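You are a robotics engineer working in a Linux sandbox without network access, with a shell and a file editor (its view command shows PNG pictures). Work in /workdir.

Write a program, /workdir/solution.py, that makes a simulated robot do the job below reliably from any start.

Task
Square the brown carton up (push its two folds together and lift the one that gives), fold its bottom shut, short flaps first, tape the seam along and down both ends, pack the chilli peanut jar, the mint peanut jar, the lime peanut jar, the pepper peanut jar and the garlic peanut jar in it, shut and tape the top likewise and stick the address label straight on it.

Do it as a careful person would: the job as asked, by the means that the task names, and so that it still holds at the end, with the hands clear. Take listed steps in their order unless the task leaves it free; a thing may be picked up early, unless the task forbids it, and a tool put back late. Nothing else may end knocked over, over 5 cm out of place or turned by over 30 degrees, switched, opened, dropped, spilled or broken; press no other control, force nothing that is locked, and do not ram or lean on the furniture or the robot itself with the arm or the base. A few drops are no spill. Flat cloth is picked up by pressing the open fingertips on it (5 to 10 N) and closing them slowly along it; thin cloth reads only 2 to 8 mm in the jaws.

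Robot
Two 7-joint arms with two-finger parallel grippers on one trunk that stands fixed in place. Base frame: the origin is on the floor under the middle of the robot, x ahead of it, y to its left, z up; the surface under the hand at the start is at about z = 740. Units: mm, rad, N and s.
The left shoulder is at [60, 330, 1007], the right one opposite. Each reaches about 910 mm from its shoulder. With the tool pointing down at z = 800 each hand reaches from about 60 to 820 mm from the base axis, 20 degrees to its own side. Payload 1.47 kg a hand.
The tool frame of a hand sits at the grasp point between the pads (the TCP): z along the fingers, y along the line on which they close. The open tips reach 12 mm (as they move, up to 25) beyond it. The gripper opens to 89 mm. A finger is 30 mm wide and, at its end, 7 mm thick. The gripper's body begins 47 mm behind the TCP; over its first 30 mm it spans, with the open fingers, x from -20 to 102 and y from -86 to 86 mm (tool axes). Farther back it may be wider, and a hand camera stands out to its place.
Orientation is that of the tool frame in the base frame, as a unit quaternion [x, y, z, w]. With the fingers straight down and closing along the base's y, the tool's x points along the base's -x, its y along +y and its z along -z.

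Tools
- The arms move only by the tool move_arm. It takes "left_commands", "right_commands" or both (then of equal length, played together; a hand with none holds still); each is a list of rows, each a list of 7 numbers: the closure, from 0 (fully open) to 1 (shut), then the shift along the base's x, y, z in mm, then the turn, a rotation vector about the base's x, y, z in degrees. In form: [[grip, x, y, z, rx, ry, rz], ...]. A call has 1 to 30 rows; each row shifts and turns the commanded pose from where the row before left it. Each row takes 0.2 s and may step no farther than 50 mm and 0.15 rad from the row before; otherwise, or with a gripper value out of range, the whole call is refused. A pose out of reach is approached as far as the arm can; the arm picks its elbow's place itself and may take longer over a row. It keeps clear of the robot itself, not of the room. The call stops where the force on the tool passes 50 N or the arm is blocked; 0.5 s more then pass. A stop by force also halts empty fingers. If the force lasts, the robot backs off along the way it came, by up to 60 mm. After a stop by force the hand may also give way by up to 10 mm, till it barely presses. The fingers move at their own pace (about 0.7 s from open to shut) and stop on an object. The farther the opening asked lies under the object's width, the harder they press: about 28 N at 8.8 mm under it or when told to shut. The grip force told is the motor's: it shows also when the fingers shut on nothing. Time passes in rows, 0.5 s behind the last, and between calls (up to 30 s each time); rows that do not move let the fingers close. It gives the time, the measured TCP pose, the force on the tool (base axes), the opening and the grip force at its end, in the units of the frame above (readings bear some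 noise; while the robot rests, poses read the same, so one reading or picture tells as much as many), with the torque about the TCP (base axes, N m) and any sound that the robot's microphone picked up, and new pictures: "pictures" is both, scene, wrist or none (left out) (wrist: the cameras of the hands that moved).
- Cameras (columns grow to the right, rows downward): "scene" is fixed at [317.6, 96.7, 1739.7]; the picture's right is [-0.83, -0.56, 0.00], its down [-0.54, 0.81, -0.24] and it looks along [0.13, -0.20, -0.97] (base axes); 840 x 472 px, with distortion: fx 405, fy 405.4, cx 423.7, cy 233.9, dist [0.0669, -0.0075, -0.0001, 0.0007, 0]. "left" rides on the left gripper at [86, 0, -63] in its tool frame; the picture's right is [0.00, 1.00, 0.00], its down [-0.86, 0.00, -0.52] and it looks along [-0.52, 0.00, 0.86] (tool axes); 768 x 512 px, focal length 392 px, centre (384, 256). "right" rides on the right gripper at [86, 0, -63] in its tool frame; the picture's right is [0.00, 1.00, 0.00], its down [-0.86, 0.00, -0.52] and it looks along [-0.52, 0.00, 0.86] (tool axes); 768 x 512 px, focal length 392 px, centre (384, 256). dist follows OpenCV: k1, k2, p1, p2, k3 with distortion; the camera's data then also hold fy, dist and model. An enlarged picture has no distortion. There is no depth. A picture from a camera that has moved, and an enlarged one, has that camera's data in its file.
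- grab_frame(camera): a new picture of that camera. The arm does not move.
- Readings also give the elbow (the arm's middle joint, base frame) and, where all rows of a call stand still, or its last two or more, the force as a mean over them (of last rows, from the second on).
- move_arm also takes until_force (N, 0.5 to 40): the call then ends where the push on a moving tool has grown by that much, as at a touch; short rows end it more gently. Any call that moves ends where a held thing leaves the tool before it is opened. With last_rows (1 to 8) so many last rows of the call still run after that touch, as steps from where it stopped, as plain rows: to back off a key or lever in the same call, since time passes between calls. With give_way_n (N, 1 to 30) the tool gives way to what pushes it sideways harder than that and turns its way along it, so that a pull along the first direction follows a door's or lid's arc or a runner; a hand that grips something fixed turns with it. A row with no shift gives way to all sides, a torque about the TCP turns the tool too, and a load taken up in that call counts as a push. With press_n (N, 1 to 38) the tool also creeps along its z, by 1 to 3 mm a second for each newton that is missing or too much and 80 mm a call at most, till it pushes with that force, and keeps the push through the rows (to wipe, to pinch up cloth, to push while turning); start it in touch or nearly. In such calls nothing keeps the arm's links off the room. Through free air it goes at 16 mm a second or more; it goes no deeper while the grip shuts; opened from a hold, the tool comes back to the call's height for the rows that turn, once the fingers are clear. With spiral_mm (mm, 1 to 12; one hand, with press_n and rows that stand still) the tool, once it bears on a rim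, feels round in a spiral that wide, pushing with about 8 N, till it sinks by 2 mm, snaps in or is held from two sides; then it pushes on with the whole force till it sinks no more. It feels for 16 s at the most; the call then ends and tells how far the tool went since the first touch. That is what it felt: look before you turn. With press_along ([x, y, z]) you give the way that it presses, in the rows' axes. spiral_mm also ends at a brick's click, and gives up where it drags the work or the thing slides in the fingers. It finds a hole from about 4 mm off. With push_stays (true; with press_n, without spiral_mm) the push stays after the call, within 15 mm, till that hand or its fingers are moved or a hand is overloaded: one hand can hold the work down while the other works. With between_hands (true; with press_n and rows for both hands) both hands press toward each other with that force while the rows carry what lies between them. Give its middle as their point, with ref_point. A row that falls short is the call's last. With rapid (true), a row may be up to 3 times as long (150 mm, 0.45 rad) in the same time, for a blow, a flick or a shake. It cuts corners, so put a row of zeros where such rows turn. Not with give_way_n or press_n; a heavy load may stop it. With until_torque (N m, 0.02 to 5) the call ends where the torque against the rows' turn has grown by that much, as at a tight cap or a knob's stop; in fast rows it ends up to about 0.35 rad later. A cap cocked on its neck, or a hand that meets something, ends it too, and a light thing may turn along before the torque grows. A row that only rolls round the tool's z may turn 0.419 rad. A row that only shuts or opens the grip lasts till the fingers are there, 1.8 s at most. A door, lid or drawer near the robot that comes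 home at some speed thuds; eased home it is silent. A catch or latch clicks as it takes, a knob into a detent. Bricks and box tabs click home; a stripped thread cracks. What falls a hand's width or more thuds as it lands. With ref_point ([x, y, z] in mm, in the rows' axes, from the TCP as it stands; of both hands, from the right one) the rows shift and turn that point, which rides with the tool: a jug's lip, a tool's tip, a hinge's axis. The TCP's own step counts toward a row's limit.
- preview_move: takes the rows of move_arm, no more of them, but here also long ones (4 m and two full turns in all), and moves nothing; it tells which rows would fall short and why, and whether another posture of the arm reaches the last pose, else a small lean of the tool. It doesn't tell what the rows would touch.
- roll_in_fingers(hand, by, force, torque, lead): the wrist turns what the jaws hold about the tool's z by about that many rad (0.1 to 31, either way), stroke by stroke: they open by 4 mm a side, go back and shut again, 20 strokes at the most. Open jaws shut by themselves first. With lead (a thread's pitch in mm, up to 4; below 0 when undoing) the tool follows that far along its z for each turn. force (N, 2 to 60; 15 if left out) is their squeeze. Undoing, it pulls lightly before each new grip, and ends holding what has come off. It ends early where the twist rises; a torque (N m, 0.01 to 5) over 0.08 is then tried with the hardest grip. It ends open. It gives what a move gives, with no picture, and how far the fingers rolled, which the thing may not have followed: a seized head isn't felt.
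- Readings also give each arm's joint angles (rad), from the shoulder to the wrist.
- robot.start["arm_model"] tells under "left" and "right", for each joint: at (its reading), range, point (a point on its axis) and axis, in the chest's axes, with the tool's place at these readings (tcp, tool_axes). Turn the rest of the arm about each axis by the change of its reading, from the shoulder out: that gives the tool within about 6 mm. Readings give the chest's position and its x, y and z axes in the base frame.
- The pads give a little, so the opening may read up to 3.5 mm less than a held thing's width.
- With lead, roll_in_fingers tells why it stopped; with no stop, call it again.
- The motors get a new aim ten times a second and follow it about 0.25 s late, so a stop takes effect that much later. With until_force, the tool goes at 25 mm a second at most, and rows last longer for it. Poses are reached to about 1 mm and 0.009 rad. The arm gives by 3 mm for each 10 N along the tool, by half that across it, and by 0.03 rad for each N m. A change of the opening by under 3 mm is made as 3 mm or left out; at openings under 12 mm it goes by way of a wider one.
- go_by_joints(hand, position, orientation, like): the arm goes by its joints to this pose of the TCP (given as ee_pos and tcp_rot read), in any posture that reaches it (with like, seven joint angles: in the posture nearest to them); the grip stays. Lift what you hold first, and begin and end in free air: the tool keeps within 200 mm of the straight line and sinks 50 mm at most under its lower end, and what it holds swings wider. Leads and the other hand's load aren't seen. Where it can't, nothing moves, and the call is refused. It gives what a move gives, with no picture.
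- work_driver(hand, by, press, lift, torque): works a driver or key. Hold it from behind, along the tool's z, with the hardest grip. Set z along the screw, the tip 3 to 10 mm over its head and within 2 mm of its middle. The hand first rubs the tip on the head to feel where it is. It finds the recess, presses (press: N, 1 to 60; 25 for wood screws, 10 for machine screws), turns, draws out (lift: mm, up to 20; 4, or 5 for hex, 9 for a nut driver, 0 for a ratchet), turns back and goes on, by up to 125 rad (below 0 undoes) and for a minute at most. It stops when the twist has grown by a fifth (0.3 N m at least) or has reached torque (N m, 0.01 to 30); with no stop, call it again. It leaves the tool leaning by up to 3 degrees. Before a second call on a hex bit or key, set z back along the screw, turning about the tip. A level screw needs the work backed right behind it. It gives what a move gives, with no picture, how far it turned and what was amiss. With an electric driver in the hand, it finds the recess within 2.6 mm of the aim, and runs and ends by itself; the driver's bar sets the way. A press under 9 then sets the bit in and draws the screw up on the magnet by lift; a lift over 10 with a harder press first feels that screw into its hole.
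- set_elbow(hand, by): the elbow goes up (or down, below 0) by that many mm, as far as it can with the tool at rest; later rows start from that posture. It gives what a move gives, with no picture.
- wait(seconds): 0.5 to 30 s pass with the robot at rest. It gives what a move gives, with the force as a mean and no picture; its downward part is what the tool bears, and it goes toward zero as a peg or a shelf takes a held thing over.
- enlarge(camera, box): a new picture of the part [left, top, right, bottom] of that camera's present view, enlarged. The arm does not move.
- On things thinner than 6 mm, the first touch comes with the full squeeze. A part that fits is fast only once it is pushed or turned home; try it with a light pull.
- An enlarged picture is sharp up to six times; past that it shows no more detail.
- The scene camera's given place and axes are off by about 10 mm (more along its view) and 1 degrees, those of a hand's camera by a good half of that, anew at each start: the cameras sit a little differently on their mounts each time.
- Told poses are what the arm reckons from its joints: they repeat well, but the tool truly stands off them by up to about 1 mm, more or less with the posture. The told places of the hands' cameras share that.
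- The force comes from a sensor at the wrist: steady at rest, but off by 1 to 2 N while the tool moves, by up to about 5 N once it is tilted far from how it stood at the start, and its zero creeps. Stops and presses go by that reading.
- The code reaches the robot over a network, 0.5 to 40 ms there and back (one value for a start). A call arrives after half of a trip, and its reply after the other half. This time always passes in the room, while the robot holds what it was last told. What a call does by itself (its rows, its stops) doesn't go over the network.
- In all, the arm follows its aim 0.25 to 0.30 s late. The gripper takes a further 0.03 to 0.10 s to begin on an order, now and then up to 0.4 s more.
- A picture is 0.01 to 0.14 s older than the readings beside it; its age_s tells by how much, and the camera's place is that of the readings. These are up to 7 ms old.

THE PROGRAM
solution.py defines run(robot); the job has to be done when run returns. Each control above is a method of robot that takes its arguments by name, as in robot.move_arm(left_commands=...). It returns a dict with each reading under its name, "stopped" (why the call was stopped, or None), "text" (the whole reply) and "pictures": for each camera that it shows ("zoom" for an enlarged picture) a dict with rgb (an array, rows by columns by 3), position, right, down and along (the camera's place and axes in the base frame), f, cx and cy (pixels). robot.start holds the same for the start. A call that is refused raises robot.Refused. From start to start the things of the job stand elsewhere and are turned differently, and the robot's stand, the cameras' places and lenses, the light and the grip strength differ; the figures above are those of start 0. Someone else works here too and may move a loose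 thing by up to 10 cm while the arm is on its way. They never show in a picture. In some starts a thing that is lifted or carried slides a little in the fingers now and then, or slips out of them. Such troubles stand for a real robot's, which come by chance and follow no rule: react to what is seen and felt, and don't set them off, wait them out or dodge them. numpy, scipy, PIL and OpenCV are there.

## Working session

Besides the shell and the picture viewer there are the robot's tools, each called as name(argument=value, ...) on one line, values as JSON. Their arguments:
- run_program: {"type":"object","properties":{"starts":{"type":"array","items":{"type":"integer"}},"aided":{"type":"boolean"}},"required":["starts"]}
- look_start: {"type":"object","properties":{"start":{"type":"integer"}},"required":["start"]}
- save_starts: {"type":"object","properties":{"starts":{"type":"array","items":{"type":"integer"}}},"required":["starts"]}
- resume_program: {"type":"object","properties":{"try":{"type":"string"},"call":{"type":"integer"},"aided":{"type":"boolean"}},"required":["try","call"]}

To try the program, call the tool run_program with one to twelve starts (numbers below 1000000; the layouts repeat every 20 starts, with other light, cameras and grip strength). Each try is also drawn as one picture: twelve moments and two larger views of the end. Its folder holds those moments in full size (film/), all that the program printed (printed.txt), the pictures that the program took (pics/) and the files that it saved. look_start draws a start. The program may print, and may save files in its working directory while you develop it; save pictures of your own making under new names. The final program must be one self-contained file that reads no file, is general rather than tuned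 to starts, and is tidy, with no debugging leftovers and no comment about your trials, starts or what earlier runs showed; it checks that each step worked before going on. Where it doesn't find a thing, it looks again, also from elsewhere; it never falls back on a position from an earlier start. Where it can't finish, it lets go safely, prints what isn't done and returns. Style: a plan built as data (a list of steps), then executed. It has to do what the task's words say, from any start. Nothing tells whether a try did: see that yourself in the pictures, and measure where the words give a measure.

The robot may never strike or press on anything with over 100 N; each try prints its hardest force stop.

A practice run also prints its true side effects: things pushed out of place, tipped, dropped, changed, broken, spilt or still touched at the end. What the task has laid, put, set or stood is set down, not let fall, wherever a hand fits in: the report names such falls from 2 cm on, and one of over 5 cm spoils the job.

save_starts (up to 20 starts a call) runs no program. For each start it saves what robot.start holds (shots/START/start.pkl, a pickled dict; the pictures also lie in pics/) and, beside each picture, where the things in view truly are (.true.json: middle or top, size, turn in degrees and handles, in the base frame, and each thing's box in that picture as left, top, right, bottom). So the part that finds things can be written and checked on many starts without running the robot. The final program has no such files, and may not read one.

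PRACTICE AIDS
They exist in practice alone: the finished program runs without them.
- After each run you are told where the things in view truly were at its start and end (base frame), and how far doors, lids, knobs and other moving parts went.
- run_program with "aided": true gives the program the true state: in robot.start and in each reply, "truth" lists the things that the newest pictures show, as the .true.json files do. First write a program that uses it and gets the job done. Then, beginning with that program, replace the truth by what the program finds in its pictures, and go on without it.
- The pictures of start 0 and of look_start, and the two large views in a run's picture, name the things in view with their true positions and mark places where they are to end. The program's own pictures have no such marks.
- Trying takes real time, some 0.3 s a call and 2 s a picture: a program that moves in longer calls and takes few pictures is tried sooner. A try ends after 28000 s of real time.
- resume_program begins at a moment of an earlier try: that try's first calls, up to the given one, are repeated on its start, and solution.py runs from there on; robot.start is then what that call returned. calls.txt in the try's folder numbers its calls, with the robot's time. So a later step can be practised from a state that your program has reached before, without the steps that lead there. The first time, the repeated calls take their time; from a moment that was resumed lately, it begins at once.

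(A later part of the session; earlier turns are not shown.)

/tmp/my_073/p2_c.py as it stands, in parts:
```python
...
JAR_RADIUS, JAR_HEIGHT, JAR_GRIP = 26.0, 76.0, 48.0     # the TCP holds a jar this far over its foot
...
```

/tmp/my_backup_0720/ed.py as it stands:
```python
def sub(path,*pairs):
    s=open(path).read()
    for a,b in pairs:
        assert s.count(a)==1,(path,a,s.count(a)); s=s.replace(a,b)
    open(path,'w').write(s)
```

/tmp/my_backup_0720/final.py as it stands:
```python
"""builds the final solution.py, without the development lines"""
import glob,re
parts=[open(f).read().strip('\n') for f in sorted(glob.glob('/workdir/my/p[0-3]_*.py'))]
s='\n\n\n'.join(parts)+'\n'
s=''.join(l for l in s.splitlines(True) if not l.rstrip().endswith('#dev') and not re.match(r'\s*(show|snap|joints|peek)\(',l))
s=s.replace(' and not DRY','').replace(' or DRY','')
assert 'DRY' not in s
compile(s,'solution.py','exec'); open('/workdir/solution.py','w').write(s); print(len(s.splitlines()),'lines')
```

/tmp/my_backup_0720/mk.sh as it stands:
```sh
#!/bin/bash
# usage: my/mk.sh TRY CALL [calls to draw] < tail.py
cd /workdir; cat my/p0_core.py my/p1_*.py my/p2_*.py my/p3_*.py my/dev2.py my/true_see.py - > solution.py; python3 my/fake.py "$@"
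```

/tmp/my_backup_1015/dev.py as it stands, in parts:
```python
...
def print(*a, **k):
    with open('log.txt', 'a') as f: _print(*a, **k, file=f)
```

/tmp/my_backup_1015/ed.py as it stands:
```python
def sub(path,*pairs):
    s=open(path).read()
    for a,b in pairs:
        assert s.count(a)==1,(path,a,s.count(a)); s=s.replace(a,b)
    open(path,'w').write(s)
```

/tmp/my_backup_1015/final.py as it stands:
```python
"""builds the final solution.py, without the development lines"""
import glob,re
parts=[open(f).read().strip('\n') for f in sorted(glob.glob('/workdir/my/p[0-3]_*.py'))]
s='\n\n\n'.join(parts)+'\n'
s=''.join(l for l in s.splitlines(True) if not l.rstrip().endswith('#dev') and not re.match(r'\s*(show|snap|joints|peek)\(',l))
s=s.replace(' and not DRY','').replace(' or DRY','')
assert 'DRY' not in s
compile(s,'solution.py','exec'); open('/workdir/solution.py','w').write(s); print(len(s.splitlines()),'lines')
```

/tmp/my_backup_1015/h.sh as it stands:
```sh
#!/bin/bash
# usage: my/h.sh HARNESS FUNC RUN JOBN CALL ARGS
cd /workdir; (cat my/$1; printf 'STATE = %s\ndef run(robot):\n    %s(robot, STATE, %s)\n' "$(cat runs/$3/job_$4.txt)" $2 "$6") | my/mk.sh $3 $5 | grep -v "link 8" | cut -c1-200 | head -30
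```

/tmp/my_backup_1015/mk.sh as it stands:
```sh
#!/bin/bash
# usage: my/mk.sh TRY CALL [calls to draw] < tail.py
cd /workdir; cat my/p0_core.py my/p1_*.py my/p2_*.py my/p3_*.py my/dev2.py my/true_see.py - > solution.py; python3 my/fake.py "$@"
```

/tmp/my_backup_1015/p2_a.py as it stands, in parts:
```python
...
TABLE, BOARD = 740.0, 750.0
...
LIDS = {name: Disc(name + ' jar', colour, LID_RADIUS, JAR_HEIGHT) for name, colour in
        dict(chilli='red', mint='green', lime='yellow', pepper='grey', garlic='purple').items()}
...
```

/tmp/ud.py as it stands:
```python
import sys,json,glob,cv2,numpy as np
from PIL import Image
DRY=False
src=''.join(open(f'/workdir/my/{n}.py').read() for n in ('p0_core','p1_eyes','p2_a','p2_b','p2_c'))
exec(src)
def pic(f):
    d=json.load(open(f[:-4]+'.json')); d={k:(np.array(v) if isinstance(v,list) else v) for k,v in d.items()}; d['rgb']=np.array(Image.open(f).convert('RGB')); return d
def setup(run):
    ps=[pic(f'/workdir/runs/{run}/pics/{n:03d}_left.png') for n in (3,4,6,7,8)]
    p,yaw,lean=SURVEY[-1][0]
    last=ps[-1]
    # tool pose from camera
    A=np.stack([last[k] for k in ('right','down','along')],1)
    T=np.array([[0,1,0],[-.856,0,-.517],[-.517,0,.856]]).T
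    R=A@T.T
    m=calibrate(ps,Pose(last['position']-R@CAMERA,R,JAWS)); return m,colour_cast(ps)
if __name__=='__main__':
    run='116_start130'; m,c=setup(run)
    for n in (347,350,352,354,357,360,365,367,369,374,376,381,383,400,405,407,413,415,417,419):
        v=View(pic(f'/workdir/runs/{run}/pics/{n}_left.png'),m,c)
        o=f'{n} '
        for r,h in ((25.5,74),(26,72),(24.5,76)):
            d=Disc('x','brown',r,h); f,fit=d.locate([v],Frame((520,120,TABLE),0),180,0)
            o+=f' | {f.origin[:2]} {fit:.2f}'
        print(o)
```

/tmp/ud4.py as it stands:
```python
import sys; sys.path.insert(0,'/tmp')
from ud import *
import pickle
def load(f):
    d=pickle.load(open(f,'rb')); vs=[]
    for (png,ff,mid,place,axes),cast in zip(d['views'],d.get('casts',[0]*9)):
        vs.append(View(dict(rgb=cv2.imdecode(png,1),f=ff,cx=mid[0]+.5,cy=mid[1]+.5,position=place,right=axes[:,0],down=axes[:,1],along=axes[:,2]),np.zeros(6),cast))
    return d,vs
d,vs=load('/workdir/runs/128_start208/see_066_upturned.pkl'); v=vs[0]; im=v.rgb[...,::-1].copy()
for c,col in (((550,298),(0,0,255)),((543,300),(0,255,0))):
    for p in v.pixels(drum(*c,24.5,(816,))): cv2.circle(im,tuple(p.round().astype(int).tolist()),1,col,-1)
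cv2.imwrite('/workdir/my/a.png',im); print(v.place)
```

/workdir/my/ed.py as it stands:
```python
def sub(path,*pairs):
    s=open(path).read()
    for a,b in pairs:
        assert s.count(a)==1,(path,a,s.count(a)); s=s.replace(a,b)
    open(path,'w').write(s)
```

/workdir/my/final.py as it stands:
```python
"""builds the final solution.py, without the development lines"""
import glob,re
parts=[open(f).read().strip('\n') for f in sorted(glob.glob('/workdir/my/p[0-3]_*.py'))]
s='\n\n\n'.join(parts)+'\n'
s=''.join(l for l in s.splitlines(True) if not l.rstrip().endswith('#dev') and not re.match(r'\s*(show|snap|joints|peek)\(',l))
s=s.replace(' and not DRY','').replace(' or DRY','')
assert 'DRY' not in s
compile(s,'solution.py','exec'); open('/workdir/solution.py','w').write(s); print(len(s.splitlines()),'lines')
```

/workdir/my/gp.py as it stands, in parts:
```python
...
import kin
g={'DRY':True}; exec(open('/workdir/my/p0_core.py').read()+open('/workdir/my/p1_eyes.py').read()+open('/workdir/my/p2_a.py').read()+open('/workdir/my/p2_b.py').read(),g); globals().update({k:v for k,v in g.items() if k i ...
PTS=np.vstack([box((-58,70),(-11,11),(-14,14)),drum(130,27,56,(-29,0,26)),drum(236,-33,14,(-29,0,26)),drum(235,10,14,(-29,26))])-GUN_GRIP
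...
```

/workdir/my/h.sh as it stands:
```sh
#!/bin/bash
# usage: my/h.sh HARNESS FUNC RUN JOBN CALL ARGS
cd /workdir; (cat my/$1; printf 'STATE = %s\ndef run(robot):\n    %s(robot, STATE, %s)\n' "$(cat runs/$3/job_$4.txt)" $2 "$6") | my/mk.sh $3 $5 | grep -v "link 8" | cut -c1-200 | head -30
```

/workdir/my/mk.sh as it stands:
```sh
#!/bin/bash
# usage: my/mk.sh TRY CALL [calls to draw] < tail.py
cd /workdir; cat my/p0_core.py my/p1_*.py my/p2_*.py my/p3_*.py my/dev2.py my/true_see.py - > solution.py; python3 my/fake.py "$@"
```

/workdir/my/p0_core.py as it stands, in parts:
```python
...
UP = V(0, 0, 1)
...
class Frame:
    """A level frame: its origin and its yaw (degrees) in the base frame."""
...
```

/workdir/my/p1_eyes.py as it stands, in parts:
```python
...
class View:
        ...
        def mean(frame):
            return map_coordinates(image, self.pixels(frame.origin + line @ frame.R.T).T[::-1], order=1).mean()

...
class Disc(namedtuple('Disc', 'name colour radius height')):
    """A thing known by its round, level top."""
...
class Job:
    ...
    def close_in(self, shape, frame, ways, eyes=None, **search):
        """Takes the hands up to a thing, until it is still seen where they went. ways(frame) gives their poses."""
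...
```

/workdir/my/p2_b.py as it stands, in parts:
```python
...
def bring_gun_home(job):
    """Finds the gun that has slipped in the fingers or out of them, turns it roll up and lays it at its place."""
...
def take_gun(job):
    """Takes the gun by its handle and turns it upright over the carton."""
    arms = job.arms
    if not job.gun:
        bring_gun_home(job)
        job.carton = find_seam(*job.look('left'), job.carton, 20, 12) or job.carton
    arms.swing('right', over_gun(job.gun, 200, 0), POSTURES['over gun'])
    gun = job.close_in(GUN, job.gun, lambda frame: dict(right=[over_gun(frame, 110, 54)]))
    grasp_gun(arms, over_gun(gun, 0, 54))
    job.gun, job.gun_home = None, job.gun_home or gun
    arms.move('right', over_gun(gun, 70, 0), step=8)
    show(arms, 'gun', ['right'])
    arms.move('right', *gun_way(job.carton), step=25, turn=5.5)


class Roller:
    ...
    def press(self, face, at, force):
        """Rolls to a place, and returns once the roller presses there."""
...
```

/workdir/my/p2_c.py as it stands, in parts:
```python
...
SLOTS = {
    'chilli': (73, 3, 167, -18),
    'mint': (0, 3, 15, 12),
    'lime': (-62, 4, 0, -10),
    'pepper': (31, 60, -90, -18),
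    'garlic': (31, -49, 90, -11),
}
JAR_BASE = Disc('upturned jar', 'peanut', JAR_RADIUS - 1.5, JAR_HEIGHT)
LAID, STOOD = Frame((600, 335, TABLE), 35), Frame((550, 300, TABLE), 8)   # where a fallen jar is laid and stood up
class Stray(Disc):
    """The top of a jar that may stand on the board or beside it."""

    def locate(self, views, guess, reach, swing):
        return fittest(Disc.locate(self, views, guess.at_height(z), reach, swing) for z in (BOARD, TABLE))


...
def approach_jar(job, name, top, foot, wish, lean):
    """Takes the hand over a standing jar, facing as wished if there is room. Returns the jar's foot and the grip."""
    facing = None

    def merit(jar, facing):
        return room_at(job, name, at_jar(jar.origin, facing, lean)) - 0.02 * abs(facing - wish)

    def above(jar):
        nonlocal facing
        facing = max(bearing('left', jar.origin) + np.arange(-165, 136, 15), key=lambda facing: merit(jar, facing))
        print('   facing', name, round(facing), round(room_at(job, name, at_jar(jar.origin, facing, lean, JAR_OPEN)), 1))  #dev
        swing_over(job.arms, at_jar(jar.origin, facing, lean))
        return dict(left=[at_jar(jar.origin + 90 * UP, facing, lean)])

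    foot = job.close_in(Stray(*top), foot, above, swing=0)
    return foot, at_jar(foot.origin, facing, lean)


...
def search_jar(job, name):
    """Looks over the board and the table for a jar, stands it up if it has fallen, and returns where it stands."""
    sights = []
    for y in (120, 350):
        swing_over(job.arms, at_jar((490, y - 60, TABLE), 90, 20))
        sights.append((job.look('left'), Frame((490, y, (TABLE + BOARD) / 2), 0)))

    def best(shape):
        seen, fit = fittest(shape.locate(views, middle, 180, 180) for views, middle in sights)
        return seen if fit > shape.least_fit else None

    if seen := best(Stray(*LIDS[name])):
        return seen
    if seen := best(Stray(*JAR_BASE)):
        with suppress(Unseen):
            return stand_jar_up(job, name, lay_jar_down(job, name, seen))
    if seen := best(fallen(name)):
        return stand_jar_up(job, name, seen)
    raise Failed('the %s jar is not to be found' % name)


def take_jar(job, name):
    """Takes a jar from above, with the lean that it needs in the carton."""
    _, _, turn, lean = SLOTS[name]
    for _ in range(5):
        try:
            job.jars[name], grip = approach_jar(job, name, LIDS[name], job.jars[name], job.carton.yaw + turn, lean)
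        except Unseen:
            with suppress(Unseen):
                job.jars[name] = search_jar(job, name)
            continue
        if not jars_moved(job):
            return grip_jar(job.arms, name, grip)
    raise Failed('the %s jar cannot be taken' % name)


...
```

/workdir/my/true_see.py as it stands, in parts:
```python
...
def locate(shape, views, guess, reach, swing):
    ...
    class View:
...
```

View /workdir/my/a.png

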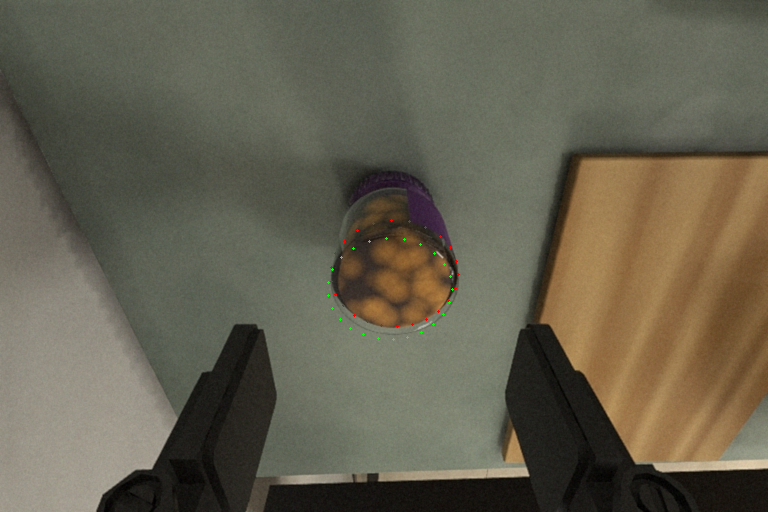

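```bash
cd /workdir; cat >> /tmp/ud4.py <<'EOF'
run='116_start130'; m,c=setup(run)
W=[View(pic(f'/workdir/runs/{run}/pics/{n}_left.png'),m,c) for n in (350,354,357,365,367,374,376,400,405,407,413,415)]
for h in (66,68,70,72,74):
  for r in (24.5,25.2,26):
    D=Disc('x','peanut',r,h); R=[D.locate([w],Frame((620,50,TABLE),0),40,0) for w in W]
    E=np.array([f.origin[:2]-(623,49) for f,_ in R]); F=[x for _,x in R]
    f,fit=D.locate([v],Frame((550,300,TABLE),0),40,0)
    print(h,r,E.mean(0).round(1),E.std(0).round(1),np.round([min(F),np.mean(F)],2),'|',f.origin[:2]-(543,300),round(fit,2))
EOF
python3 /tmp/ud4.py
```

```text
[635.35339897 296.89933158 940.78572168]
   mount [6.12, -3.52, -0.87, -0.23, -0.01, 0.26] 398 [ 0.  -0.2  0.1  0.1]
66 24.5 [0.6 2.1] [2.  1.3] [0.58 0.65] | [-2. -2.] 0.67
66 25.2 [-0.2  1.7] [2.2 1.1] [0.61 0.65] | [-1. -2.] 0.7
66 26 [-0.2  2.2] [1.9 1.1] [0.57 0.63] | [ 0. -2.] 0.76
68 24.5 [-0.6  1.9] [1.3 1. ] [0.6  0.65] | [ 0. -1.] 0.68
68 25.2 [-1.   1.5] [1.5 1. ] [0.59 0.65] | [ 1. -2.] 0.73
68 26 [-1.2  2.7] [1.7 1.2] [0.56 0.62] | [ 1. -2.] 0.76
70 24.5 [-1.5  1.8] [1.1 1. ] [0.61 0.66] | [ 2. -2.] 0.7
70 25.2 [-1.8  1.5] [1.1 1.5] [0.57 0.64] | [ 2. -2.] 0.76
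70 26 [-1.8  2.4] [1.7 1.7] [0.55 0.6 ] | [ 3. -2.] 0.74
72 24.5 [-2.4  1.3] [1.  1.5] [0.6  0.65] | [ 3. -2.] 0.73
72 25.2 [-2.8  1.9] [1.  1.7] [0.56 0.62] | [ 4. -2.] 0.77
72 26 [-2.8  2.4] [1.7 2.1] [0.54 0.59] | [ 4. -2.] 0.68
74 24.5 [-3.4  1. ] [1.  2.2] [0.6  0.64] | [ 5. -2.] 0.76
74 25.2 [-3.5  2. ] [1.5 2.4] [0.56 0.61] | [ 5. -2.] 0.74
74 26 [-3.9  2.2] [1.8 2.5] [0.49 0.57] | [ 5. -2.] 0.59
```

```bash
cd /workdir; python3 - <<'EOF'
exec(open('/workdir/my/ed.py').read())
sub('/workdir/my/p2_c.py',
("JAR_RADIUS - 1.5, JAR_HEIGHT)","JAR_RADIUS - 1, JAR_HEIGHT - 7)    # the peanuts under the clear base"),
("job.close_in(Stray(*top), foot,","job.close_in(top, foot,"),
("best(Stray(*JAR_BASE))","best(JAR_BASE)"),
("    _, _, turn, lean = SLOTS[name]\n","    lid, (_, _, turn, lean) = Stray(*LIDS[name]), SLOTS[name]\n"),
("approach_jar(job, name, LIDS[name], job.jars[name]","approach_jar(job, name, lid, job.jars[name]"),
("The top of a jar that may","The lid of a jar that may"))
EOF
my/h.sh jarh.py goon 128_start208 300 361 16 | tail -3
```

```text
dry ok 21 calls 29 s {'left': array([ 0.7,  0.6,  0.5,  1.1, -0.1,  1.5,  1.4]), 'right': array([-0.1, -0.3,  0. ,  2.2,  0.1,  1.1, -0.5])}
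```

resume_program(try="128_start208", call=361, aided=true)

```text
start 208: the program ran to its end; ended at 834 s after 100 calls; force stops 0; side effects: none; picture: runs/130_start208/film.png
truly, at the start (base frame, mm): brown carton middle [444.0, -131.0, 742.0], turned -84.0 degrees; chilli peanut jar middle [347.0, 170.0, 788.0], turned -102.0 degrees; brown carton inside top [399.0, -135.0, 838.0], turned -84.0 degrees; mint peanut jar middle [389.0, 76.0, 788.0], turned -93.0 degrees; lime peanut jar middle [439.0, 166.0, 788.0], turned -84.0 degrees; pepper peanut jar middle [481.0, 72.0, 788.0], turned -102.0 degrees; garlic peanut jar middle [531.0, 162.0, 788.0], turned -93.0 degrees; address label middle [673.0, 81.0, 815.0], turned -96.0 degrees; brown carton left wall middle [442.0, -111.0, 749.0], turned to 2.0 degrees (shut 90.0, open 0.0); brown carton left bottom flap middle [347.0, -120.0, 749.0], turned to 0.0 degrees (shut 90.0, open 0.0); brown carton front bottom flap middle [345.0, -141.0, 742.0], turned to 0.0 degrees (shut 90.0, open 0.0); brown carton left top flap middle [536.0, -102.0, 749.0], turned to 0.0 degrees (shut 90.0, open 0.0); brown carton front top flap middle [542.0, -122.0, 742.0], turned to 0.0 degrees (shut 90.0, open 0.0); brown carton back wall middle [462.0, -320.0, 752.0], turned to 178.0 degrees (shut 90.0, open 0.0); brown carton back bottom flap middle [364.0, -330.0, 752.0], turned to 0.0 degrees (shut 90.0, open 0.0); brown carton back top flap middle [561.0, -310.0, 752.0], turned to 0.0 degrees (shut 90.0, open 0.0)
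truly, at the end (base frame, mm): brown carton middle [347.0, -176.0, 792.0], turned 110.0 degrees; chilli peanut jar middle [465.0, -212.0, 785.0], turned -111.0 degrees; mint peanut jar middle [440.0, -140.0, 785.0], turned -141.0 degrees; lime peanut jar middle [422.0, -81.0, 785.0], turned 33.0 degrees; pepper peanut jar middle [507.0, -151.0, 785.0], turned -30.0 degrees; garlic peanut jar middle [400.0, -187.0, 785.0], turned -99.0 degrees; address label middle [673.0, 81.0, 815.0], turned -96.0 degrees; brown carton front top flap middle [348.0, -175.0, 891.0], turned to 1.2 degrees (shut 90.0, open 0.0); brown carton left top flap middle [476.0, -250.0, 887.0], turned to 0.0 degrees (shut 90.0, open 0.0); brown carton back top flap middle [526.0, -105.0, 891.0], turned to 1.3 degrees (shut 90.0, open 0.0); brown carton right top flap middle [397.0, -30.0, 887.0], turned to -0.6 degrees (shut 90.0, open 0.0); brown carton left wall middle [476.0, -250.0, 792.0], turned to 88.0 degrees (shut 90.0, open 0.0); brown carton back wall middle [527.0, -105.0, 792.0], turned to 92.0 degrees (shut 90.0, open 0.0); brown carton right wall middle [398.0, -30.0, 792.0], turned to 88.0 degrees (shut 90.0, open 0.0); brown carton front bottom flap middle [392.0, -159.0, 742.0], turned to 90.1 degrees (shut 90.0, open 0.0); brown carton left bottom flap middle [459.0, -205.0, 745.0], turned to 89.8 degrees (shut 90.0, open 0.0)
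truly, parts that move: brown carton left wall turns from 90 (shut) to 0 (open) degrees: 2 at the start, 2 to 88 on the way, 88 at the end; brown carton left bottom flap turns from 90 (shut) to 0 (open) degrees: 0 at the start, 0 to 89.8 on the way, 89.8 at the end; brown carton front bottom flap turns from 90 (shut) to 0 (open) degrees: 0 at the start, 0 to 90.1 on the way, 90.1 at the end; brown carton left top flap turns from 90 (shut) to 0 (open) degrees: 0 at the start, 0 to 0 on the way, 0 at the end; brown carton front top flap turns from 90 (shut) to 0 (open) degrees: 0 at the start, 0 to 1.2 on the way, 1.2 at the end; brown carton back wall turns from 90 (shut) to 0 (open) degrees: 178 at the start, 92 to 178 on the way, 92 at the end; brown carton back bottom flap turns from 90 (shut) to 0 (open) degrees: 0 at the start, 0 to 90.1 on the way, 90.1 at the end; brown carton back top flap turns from 90 (shut) to 0 (open) degrees: 0 at the start, 0 to 1.3 on the way, 1.3 at the end
```

```bash
cd /workdir; cut -c1-180 runs/130_start208/log.txt | grep -v "see chilli\|see mint"
```

```text
   facing garlic 25 14
[5] see garlic jar [579. 265. 750.] 0.0 fit 0.03 moved 116 err [ 36. -35.  10.] 0.0 0.0s
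[5] see garlic jar [577. 268. 740.] 0.0 fit 0.04 moved 118 err [ 34. -32.   0.] 0.0 0.0s
[7] see garlic jar [418.  51. 750.] 0.0 fit 0.00 moved 156 err [-125. -249.   10.] 0.0 0.0s
[7] see garlic jar [418.  51. 740.] 0.0 fit 0.00 moved 156 err [-125. -249.    0.] 0.0 0.0s
[9] see garlic jar [418.  51. 750.] 0.0 fit 0.00 moved 156 err [-125. -249.   10.] 0.0 0.0s
[9] see garlic jar [418.  51. 740.] 0.0 fit 0.00 moved 156 err [-125. -249.    0.] 0.0 0.0s
[11] see garlic jar [566. 271. 750.] 0.0 fit 0.02 moved 116 err [ 23. -29.  10.] 0.0 0.0s
[11] see garlic jar [565. 271. 740.] 0.0 fit 0.01 moved 116 err [ 22. -29.   0.] 0.0 0.0s
[17] see garlic jar [310. -60. 750.] 0.0 fit 0.00 moved 255 err [-233. -360.   10.] 0.0 0.1s
[17] see garlic jar [310. -60. 740.] 0.0 fit 0.00 moved 255 err [-233. -360.    0.] 0.0 0.0s
[17] see garlic jar [310. 170. 750.] 0.0 fit 0.00 moved 255 err [-233. -130.   10.] 0.0 0.1s
[17] see garlic jar [310. 170. 740.] 0.0 fit 0.00 moved 255 err [-233. -130.    0.] 0.0 0.0s
      truly {'centre': [543.0, 300.0, 778.0], 'yaw': 124.0, 'tilt': 180, 'foot_top_z': [740.0, 816.0]}
[17] see upturned jar [532. 140. 745.] 0.0 fit 0.24 moved 47 err [ -11. -160.    0.] 0.0 0.1s
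      truly {'centre': [543.0, 300.0, 778.0], 'yaw': 124.0, 'tilt': 180, 'foot_top_z': [740.0, 816.0]}
[17] see upturned jar [541. 299. 745.] 0.0 fit 0.76 moved 72 err [-2. -1.  0.] 0.0 0.1s
   facing garlic 11 14
      truly {'centre': [543.0, 300.0, 778.0], 'yaw': 124.0, 'tilt': 180, 'foot_top_z': [740.0, 816.0]}
[21] see upturned jar [548. 300. 745.] 0.0 fit 0.72 moved 7 err [5. 0. 0.] 0.0 0.0s
   facing garlic 11 14
      truly {'centre': [543.0, 300.0, 778.0], 'yaw': 124.0, 'tilt': 180, 'foot_top_z': [740.0, 816.0]}
[26] see upturned jar [548. 300. 745.] 0.0 fit 0.72 moved 0 err [5. 0. 0.] 0.0 0.0s
[29] lifted 16.8 l p[548.2 300.1 813.1] F[ 0.   0.1 -1.2] w51.5
   [34 move_arm] stopped in row 11 (left hand): touch
[34] touch l p[549.7 300.2 793. ] F[-0.   0.   0.7] w51.5
      truly {'centre': [545.0, 300.0, 778.0], 'yaw': 120.0, 'tilt': 180, 'foot_top_z': [740.0, 816.0]}
[39] see upturned jar [545. 299. 740.] 8.0 fit 0.69 moved 5 err [-0.1 -1.   0. ] 0.0 0.0s
[43] lifted 17.8 l p[551.7 300.3 802.9] F[-0.  -0.1 -0.9] w51.5
   [47 move_arm] stopped in row 12 (left hand): touch
[47] touch l p[600.3 335.5 772.8] F[0.4 0.1 0.5] w51.5
   grip (33.0, 0, 0) 5
      truly {'centre': [605.0, 339.0, 766.0], 'yaw': 125.0, 'tilt': 90, 'foot_top_z': [732.0, 800.0]}
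[55] see fallen garlic jar [603.  336.8 740. ] -144.8 fit 0.71 moved 4 err [2.9 0.7 0. ] 0.2 0.4s
[58] lifted 18.1 l p[602.3 336.8 792.4] F[-0.1  0.2 -1.2] w51.5
   [63 move_arm] stopped in row 13 (left hand): touch
[63] touch l p[600.3 335.  772.9] F[0.2 0.1 1.2] w51.5
      truly {'centre': [595.0, 340.0, 766.0], 'yaw': -55.0, 'tilt': 90, 'foot_top_z': [736.0, 795.0]}
[68] see fallen garlic jar [596.9 339.3 740. ] 35.4 fit 0.79 moved 5 err [ 1.2 -1.7  0. ] 0.4 0.6s
[72] lifted 17.0 l p[594.1 337.8 793.6] F[ 0.2  0.  -1.2] w51.2
   [76 move_arm] stopped in row 14 (left hand): touch
[76] touch l p[550.3 300.5 779.2] F[ 0.4 -0.1  1.1] w51.2
   facing garlic 26 14
[84] see garlic jar [556. 304. 750.] 8.0 fit 0.41 moved 7 err [13.4  2.2 10. ] 0.0 0.0s
[84] see garlic jar [544. 300. 740.] 8.0 fit 0.82 moved 6 err [ 1.  -0.1  0. ] 0.0 0.0s
[85] see garlic jar [544. 300. 740.] 8.0 fit 0.82 moved 0 err [ 1.  -0.1  0. ] 0.0 0.0s
[88] lifted 18.9 l p[544.4 300.  808.4] F[-0.2  0.3 -0.9] w51.2
[91] see carton [ 434.9 -139.7  838. ] -68.8 fit 0.83 moved 3 err [-1.5 -1.7  0. ] 1.2 0.4s
[92] see carton [ 433.5 -136.5  838. ] -68.8 fit 0.78 moved 6 err [-4.9 -1.9  0. ] 1.2 0.4s
   [96 move_arm] stopped in row 13 (left hand): touch
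[96] touch l p[ 401.3 -186.9  796. ] F[-0.1  0.1  0.9] w51.2
[100] see garlic jar [ 399.6 -186.8  748. ] -71.0 fit 0.83 moved 1 err [-0.4 -0.3  1. ] 0.0 0.0s
== 16 pack the garlic peanut jar 100 t 834 [0.68, 0.62, 0.39, 1.07, -0.03, 1.53, 1.35] [-0.14, -0.31, 0.01, 2.18, 0.07, 1.14, -0.51]
```

```bash
cd /workdir; d=$(ls -d runs/127_*); echo $d; python3 - $d <<'EOF'
import json,sys,numpy as np
last=None
for l in open(sys.argv[1]+'/states.jsonl'):
    s=json.loads(l)
    if 'left_contact_force' not in s: continue
    F=np.array(s['left_contact_force'])
    if last is None or np.linalg.norm(F-last)>1.5 or s['stopped']:
        print(s['n'],s['call'],F,s['left_ee_pos'],'R',s['right_ee_pos'],s['right_contact_force'],(s['stopped'] or '')[:70],s.get('heard')); last=F
EOF
```

```text
runs/127_start127
1 go_by_joints [-5.4  6.2 19.7] [453.4, -107.6, 962.1] R [454.5, -534.9, 970.3] [0.6, 1.8, -0.8]  None
15 move_arm [-4.2  4.7 19. ] [453.8, -108.2, 962.2] R [611.7, -628.5, 1041.3] [-2.4, 2.2, -1.7]  None
32 move_arm [-2.8  4.2 18.8] [454.2, -108.7, 962.2] R [618.1, -623.7, 846.2] [-1.8, 2.1, 2.3]  None
34 move_arm [-0.3  2.5  4.9] [453.8, -108.9, 964.9] R [618.2, -623.8, 845.5] [1.1, 1.9, -3.5] stopped in row 2 (right hand): the force on the tool changed by as muc None
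35 move_arm [1.7 0.2 6.4] [454.2, -109.6, 963.1] R [617.5, -622.9, 846.3] [0.2, 2.3, -0.2]  None
36 move_arm [ 2.5 -1.2  5.3] [454.1, -109.5, 963.2] R [617.1, -623.3, 846.4] [0.5, 1.4, -2.4]  None
56 move_arm [ 1.5 -0.4  6.3] [454.0, -109.2, 963.2] R [607.8, -618.0, 907.4] [0.2, 0.5, -0.1]  None
62 move_arm [1.8 1.3 4.4] [453.7, -109.1, 965.5] R [625.4, -622.1, 837.2] [0.2, -0.1, 0.2] stopped in row 9 (right hand): the held thing left the tool; the comma None
71 go_by_joints [0.5 0.7 5.3] [453.5, -109.6, 966.0] R [593.1, -615.5, 1040.3] [-0.1, 0.6, -0.1]  None
82 move_arm [1.5 1.2 4.2] [453.2, -109.7, 968.4] R [494.6, -514.0, 788.9] [-2.7, 2.6, -5.8] stopped in row 19 (right hand): the force on the tool changed by as mu None
83 move_arm [0.5 0.3 5.4] [453.0, -109.9, 966.8] R [494.7, -514.0, 789.1] [-2.8, 2.4, -6.1]  None
86 move_arm [ 1.1 -0.6  4.2] [453.3, -109.8, 966.2] R [494.8, -514.4, 990.6] [0.2, 0.2, 0.2]  None
106 move_arm [1.4 0.6 4.2] [452.9, -110.3, 968.5] R [495.0, -514.3, 785.2] [-0.8, 1.5, -3.6] stopped in row 21 (right hand): the force on the tool changed by as mu None
107 move_arm [-0.1  0.   5.7] [453.2, -110.1, 967.0] R [495.1, -514.2, 785.5] [-2.0, 1.0, -3.6]  None
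110 move_arm [ 0.7 -1.   4.3] [453.2, -110.1, 966.6] R [493.9, -513.7, 990.9] [0.1, 0.4, 0.2]  None
123 move_arm [0.3 0.  5.4] [453.3, -110.0, 966.7] R [525.3, -528.3, 784.4] [-0.1, 0.5, 0.0]  None
132 move_arm [ 0.9 -1.2  4.3] [453.3, -110.1, 966.7] R [454.8, -534.1, 1010.6] [0.4, 0.4, -0.3]  None
138 move_arm [ 0.2 -0.1  5.1] [453.3, -110.0, 966.8] R [451.1, -534.0, 784.5] [1.0, 1.9, -1.0]  None
160 move_arm [ 0.9 -1.5  4.1] [453.3, -110.2, 966.7] R [708.4, -493.6, 1039.3] [1.0, 2.0, -0.5]  None
174 move_arm [-0.1 -0.4  5.1] [453.3, -110.1, 966.8] R [721.0, -447.4, 769.4] [1.5, 0.2, 0.4]  None
213 go_by_joints [ 1.1 -0.7  4. ] [453.3, -110.1, 966.6] R [409.6, -523.0, 1131.0] [0.7, 1.9, -0.7]  None
236 move_arm [0.5 0.1 5.2] [453.3, -110.2, 966.8] R [451.1, -534.0, 784.4] [0.5, 1.9, -0.9]  None
252 move_arm [1.2 0.4 3.9] [452.7, -110.5, 969.1] R [816.9, -376.0, 827.7] [1.4, 0.5, 1.7] stopped in row 29 (right hand): the force on the tool changed by as mu None
253 move_arm [ 0.  -1.1  5.3] [453.5, -110.4, 966.3] R [816.0, -375.8, 828.0] [1.4, 1.0, 1.9]  None
265 go_by_joints [0.4 0.5 5.1] [453.6, -110.4, 966.1] R [408.5, -522.9, 1131.6] [0.3, 2.2, -0.6]  None
289 move_arm [-1.2  0.6  5.1] [452.5, -110.1, 965.7] R [607.0, -411.4, 779.7] [7.4, -2.2, 4.1]  None
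300 go_by_joints [-0.1 -1.   5.2] [453.0, -110.2, 966.1] R [594.1, -375.5, 1039.5] [0.5, 0.6, -0.1]  None
308 move_arm [-0.6  0.4  6. ] [453.2, -110.4, 966.0] R [455.3, -534.4, 839.7] [0.4, 0.6, -2.4]  None
313 move_arm [ 0.5 -0.9  5.3] [453.2, -110.4, 966.0] R [454.5, -534.8, 1010.0] [0.5, 0.8, 0.1]  None
411 move_arm [ 1.9 -1.5  4.1] [453.7, -110.5, 966.2] R [455.5, -534.7, 1010.6] [0.8, 1.0, 0.3]  None
```

```bash
cd /workdir; python3 - <<'EOF'
exec(open('/workdir/my/ed.py').read())
sub('/workdir/my/p2_b.py',("    if not job.gun:\n        bring_gun_home(job)\n","    if not job.gun:\n        arms.press('left', -UP, 22)\n        bring_gun_home(job)\n"))
import json,glob,numpy as np
for f in sorted(glob.glob('runs/*/states.jsonl')):
    S=[json.loads(l) for l in open(f)]
    for i,s in enumerate(S):
        if 'held thing left' in (s.get('stopped') or '') and 'left hand' in s['stopped']:
            P=[x for x in S[:i] if 'left_grip_width' in x]
            j=max(k for k,x in enumerate(P) if x['left_grip_width']>56) if any(x['left_grip_width']>56 for x in P) else 0
            g=P[min(j+1,len(P)-1)]
            print(f.split('/')[1],s['n'],s['call'],'dt %.1f'%(s['time']-g['time']),'from',np.round(g['left_ee_pos']),'at',np.round(s['left_ee_pos']))
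EOF
grep -l "jar has sl" runs/*/printed.txt | while read f; do echo $f; cat $f | cut -c1-100; done
```

```text
029_start15 18 move_arm dt 25.1 from [478.  20. 894.] at [ 369. -113. 1030.]
037_start15 12 move_arm dt 10.8 from [ 391. -110.  964.] at [ 391. -106.  965.]
038_start15 3 move_arm dt 1.5 from [ 456. -138.  952.] at [ 459. -136.  962.]
061_start16 37 move_arm dt 3.8 from [465. 163. 814.] at [ 460.  138. 1018.]
071_start33 221 go_by_joints dt 4.7 from [429.  69. 798.] at [ 434.   22. 1024.]
071_start33 260 move_arm dt 3.5 from [397. 149. 798.] at [ 398.  148. 1019.]
072_start41 243 move_arm dt 1.3 from [476. 175. 888.] at [476. 176. 986.]
072_start46 247 move_arm dt 3.2 from [396.  78. 798.] at [397.  79. 977.]
073_start16 263 move_arm dt 2.8 from [511.  75. 797.] at [510.  76. 990.]
073_start42 255 move_arm dt 3.0 from [509.  66. 798.] at [ 509.   66. 1005.]
074_start45 31 move_arm dt 10.2 from [360. 168. 798.] at [560. 350. 847.]
075_start45 33 go_by_joints dt 7.1 from [361. 168. 798.] at [ 554.  334. 1028.]
076_start45 39 move_arm dt 8.1 from [374. 173. 779.] at [620. 354. 845.]
076_start45 391 move_arm dt 2.7 from [547. 174. 797.] at [547. 174. 926.]
078_start42 61 move_arm dt 1.5 from [542. 300. 788.] at [542. 299. 808.]
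079_start25 206 move_arm dt 3.1 from [360. 168. 798.] at [ 360.  168. 1017.]
079_start29 221 move_arm dt 3.1 from [423.  70. 797.] at [ 422.   70. 1018.]
079_start41 286 go_by_joints dt 3.8 from [570. 161. 798.] at [ 570.  162. 1019.]
084_start19 230 move_arm dt 2.7 from [370. 166. 799.] at [370. 166. 982.]
084_start25 226 move_arm dt 2.6 from [360. 168. 798.] at [360. 169. 946.]
084_start25 289 move_arm dt 3.0 from [396. 146. 798.] at [ 395.  145. 1018.]
093_start208 275 go_by_joints dt 4.9 from [481.  73. 798.] at [ 484.   50. 1024.]
093_start208 309 move_arm dt 3.4 from [532. 161. 797.] at [ 532.  160. 1018.]
093_start237 241 move_arm dt 2.6 from [390. 124. 798.] at [389. 125. 932.]
108_start208 9 move_arm dt 3.3 from [533. 161. 798.] at [ 533.  161. 1018.]
109_start208 6 move_arm dt 3.4 from [528. 161. 791.] at [ 528.  161. 1018.]
109_start208 59 move_arm dt 3.5 from [575. 248. 778.] at [ 575.  248. 1019.]
111_start208 13 go_by_joints dt 5.2 from [531. 162. 791.] at [ 550.  324. 1017.]
128_start208 72 move_arm dt 8.4 from [550. 298. 788.] at [499. 130. 897.]
runs/074_start45/printed.txt
Traceback (most recent call last):
  File "solution.py", line 1620, in run
    data(robot, {'mounts': {'left': [1.2199602704272554, -0.7625904388442029, 0.5649116090201204, 0.
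    ~~~~^^^^^^^^^^^^^^^^^^^^^^^^^^^^^^^^^^^^^^^^^^^^^^^^^^^^^^^^^^^^^^^^^^^^^^^^^^^^^^^^^^^^^^^^^^^^
  File "solution.py", line 1610, in data
    topple(job, name, *place); del job.jars[name]
    ~~~~~~^^^^^^^^^^^^^^^^^^^
  File "solution.py", line 1600, in topple
    arms.move('left', at_jar((x, y, BOARD), facing, lean + 58, height=130), at_jar((x, y, BOARD), fa
    ~~~~~~~~~^^^^^^^^^^^^^^^^^^^^^^^^^^^^^^^^^^^^^^^^^^^^^^^^^^^^^^^^^^^^^^^^^^^^^^^^^^^^^^^^^^^^^^^
  File "solution.py", line 224, in move
    return self.go(**{hand: poses}, **options)
           ~~~~~~~^^^^^^^^^^^^^^^^^^^^^^^^^^^^
  File "solution.py", line 213, in go
    self.check_hold(hand)
    ~~~~~~~~~~~~~~~^^^^^^
  File "solution.py", line 221, in check_hold
    raise Missed('the %s has slipped out of the fingers' % lost)
<run_path>.Missed: the chilli jar has slipped out of the fingers
runs/087_start100/printed.txt
Trying again: the lime jar has slipped out of the fingers.
The carton is packed, taped and labelled.
runs/087_start108/printed.txt
Trying again: the tape gun has slipped out of the fingers.
Trying again: the mint jar is not between the fingers.
Trying again: the pepper jar has slipped out of the fingers.
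Trying again: the pepper jar has slipped out of the fingers.
Trying again: the tape gun has slipped out of the fingers.
The carton is packed, taped and labelled.
runs/087_start109/printed.txt
Trying again: the lime jar has slipped out of the fingers.
The carton is packed, taped and labelled.
runs/107_start110/printed.txt
Trying again: the pepper jar has slipped out of the fingers.
Trying again: the tape gun has slipped out of the fingers.
The carton is packed, taped and labelled.
runs/107_start111/printed.txt
Trying again: the chilli jar has slipped out of the fingers.
Trying again: the mint jar is not between the fingers.
Trying again: the mint jar has slipped out of the fingers.
Trying again: the tape gun has slipped out of the fingers.
Trying again: the tape gun has slipped out of the fingers.
The carton is packed, taped and labelled.
runs/116_start130/printed.txt
Trying again: stopped in row 5 (right hand): the force on the tool passed its limit at 50 N (the rea
Trying again: the pepper jar has slipped out of the fingers.
Stopped: the fallen pepper jar is not to be seen.
Not done: pack the pepper peanut jar; pack the garlic peanut jar; square the carton for shutting its
```

```bash
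cd /workdir; my/mk.sh 5 0 < /dev/null | grep -v "link 8" | tail -8; python3 my/final.py; awk 'length>120{print FILENAME": "FNR": "$0}' solution.py; grep -n "FORCE_\|#dev\|truth\|show(\|DRY" solution.py; python3 -m pyflakes solution.py 2>&1 | head; python3 -c "
import runpy; runpy.run_path('solution.py')"
```

```text
call 335: pair 23.0 links (8, 8) row 0
call 395: right self 12.55 row 12
call 396: right self 4.56 row 5
call 397: right self 6.38 row 0
call 398: right self 14.75 row 1
call 412 swing left: sink 10
call 417 swing left: sink 14
dry ok 464 calls 740 s {'left': array([-0.1, -0. ,  0.4,  2.6, -0.9, -0.4,  2.2]), 'right': array([ 0.2, -0. ,  0.1,  2. , -0. ,  1.2,  1. ])}
1811 lines
python3.13: No module named pyflakes
```

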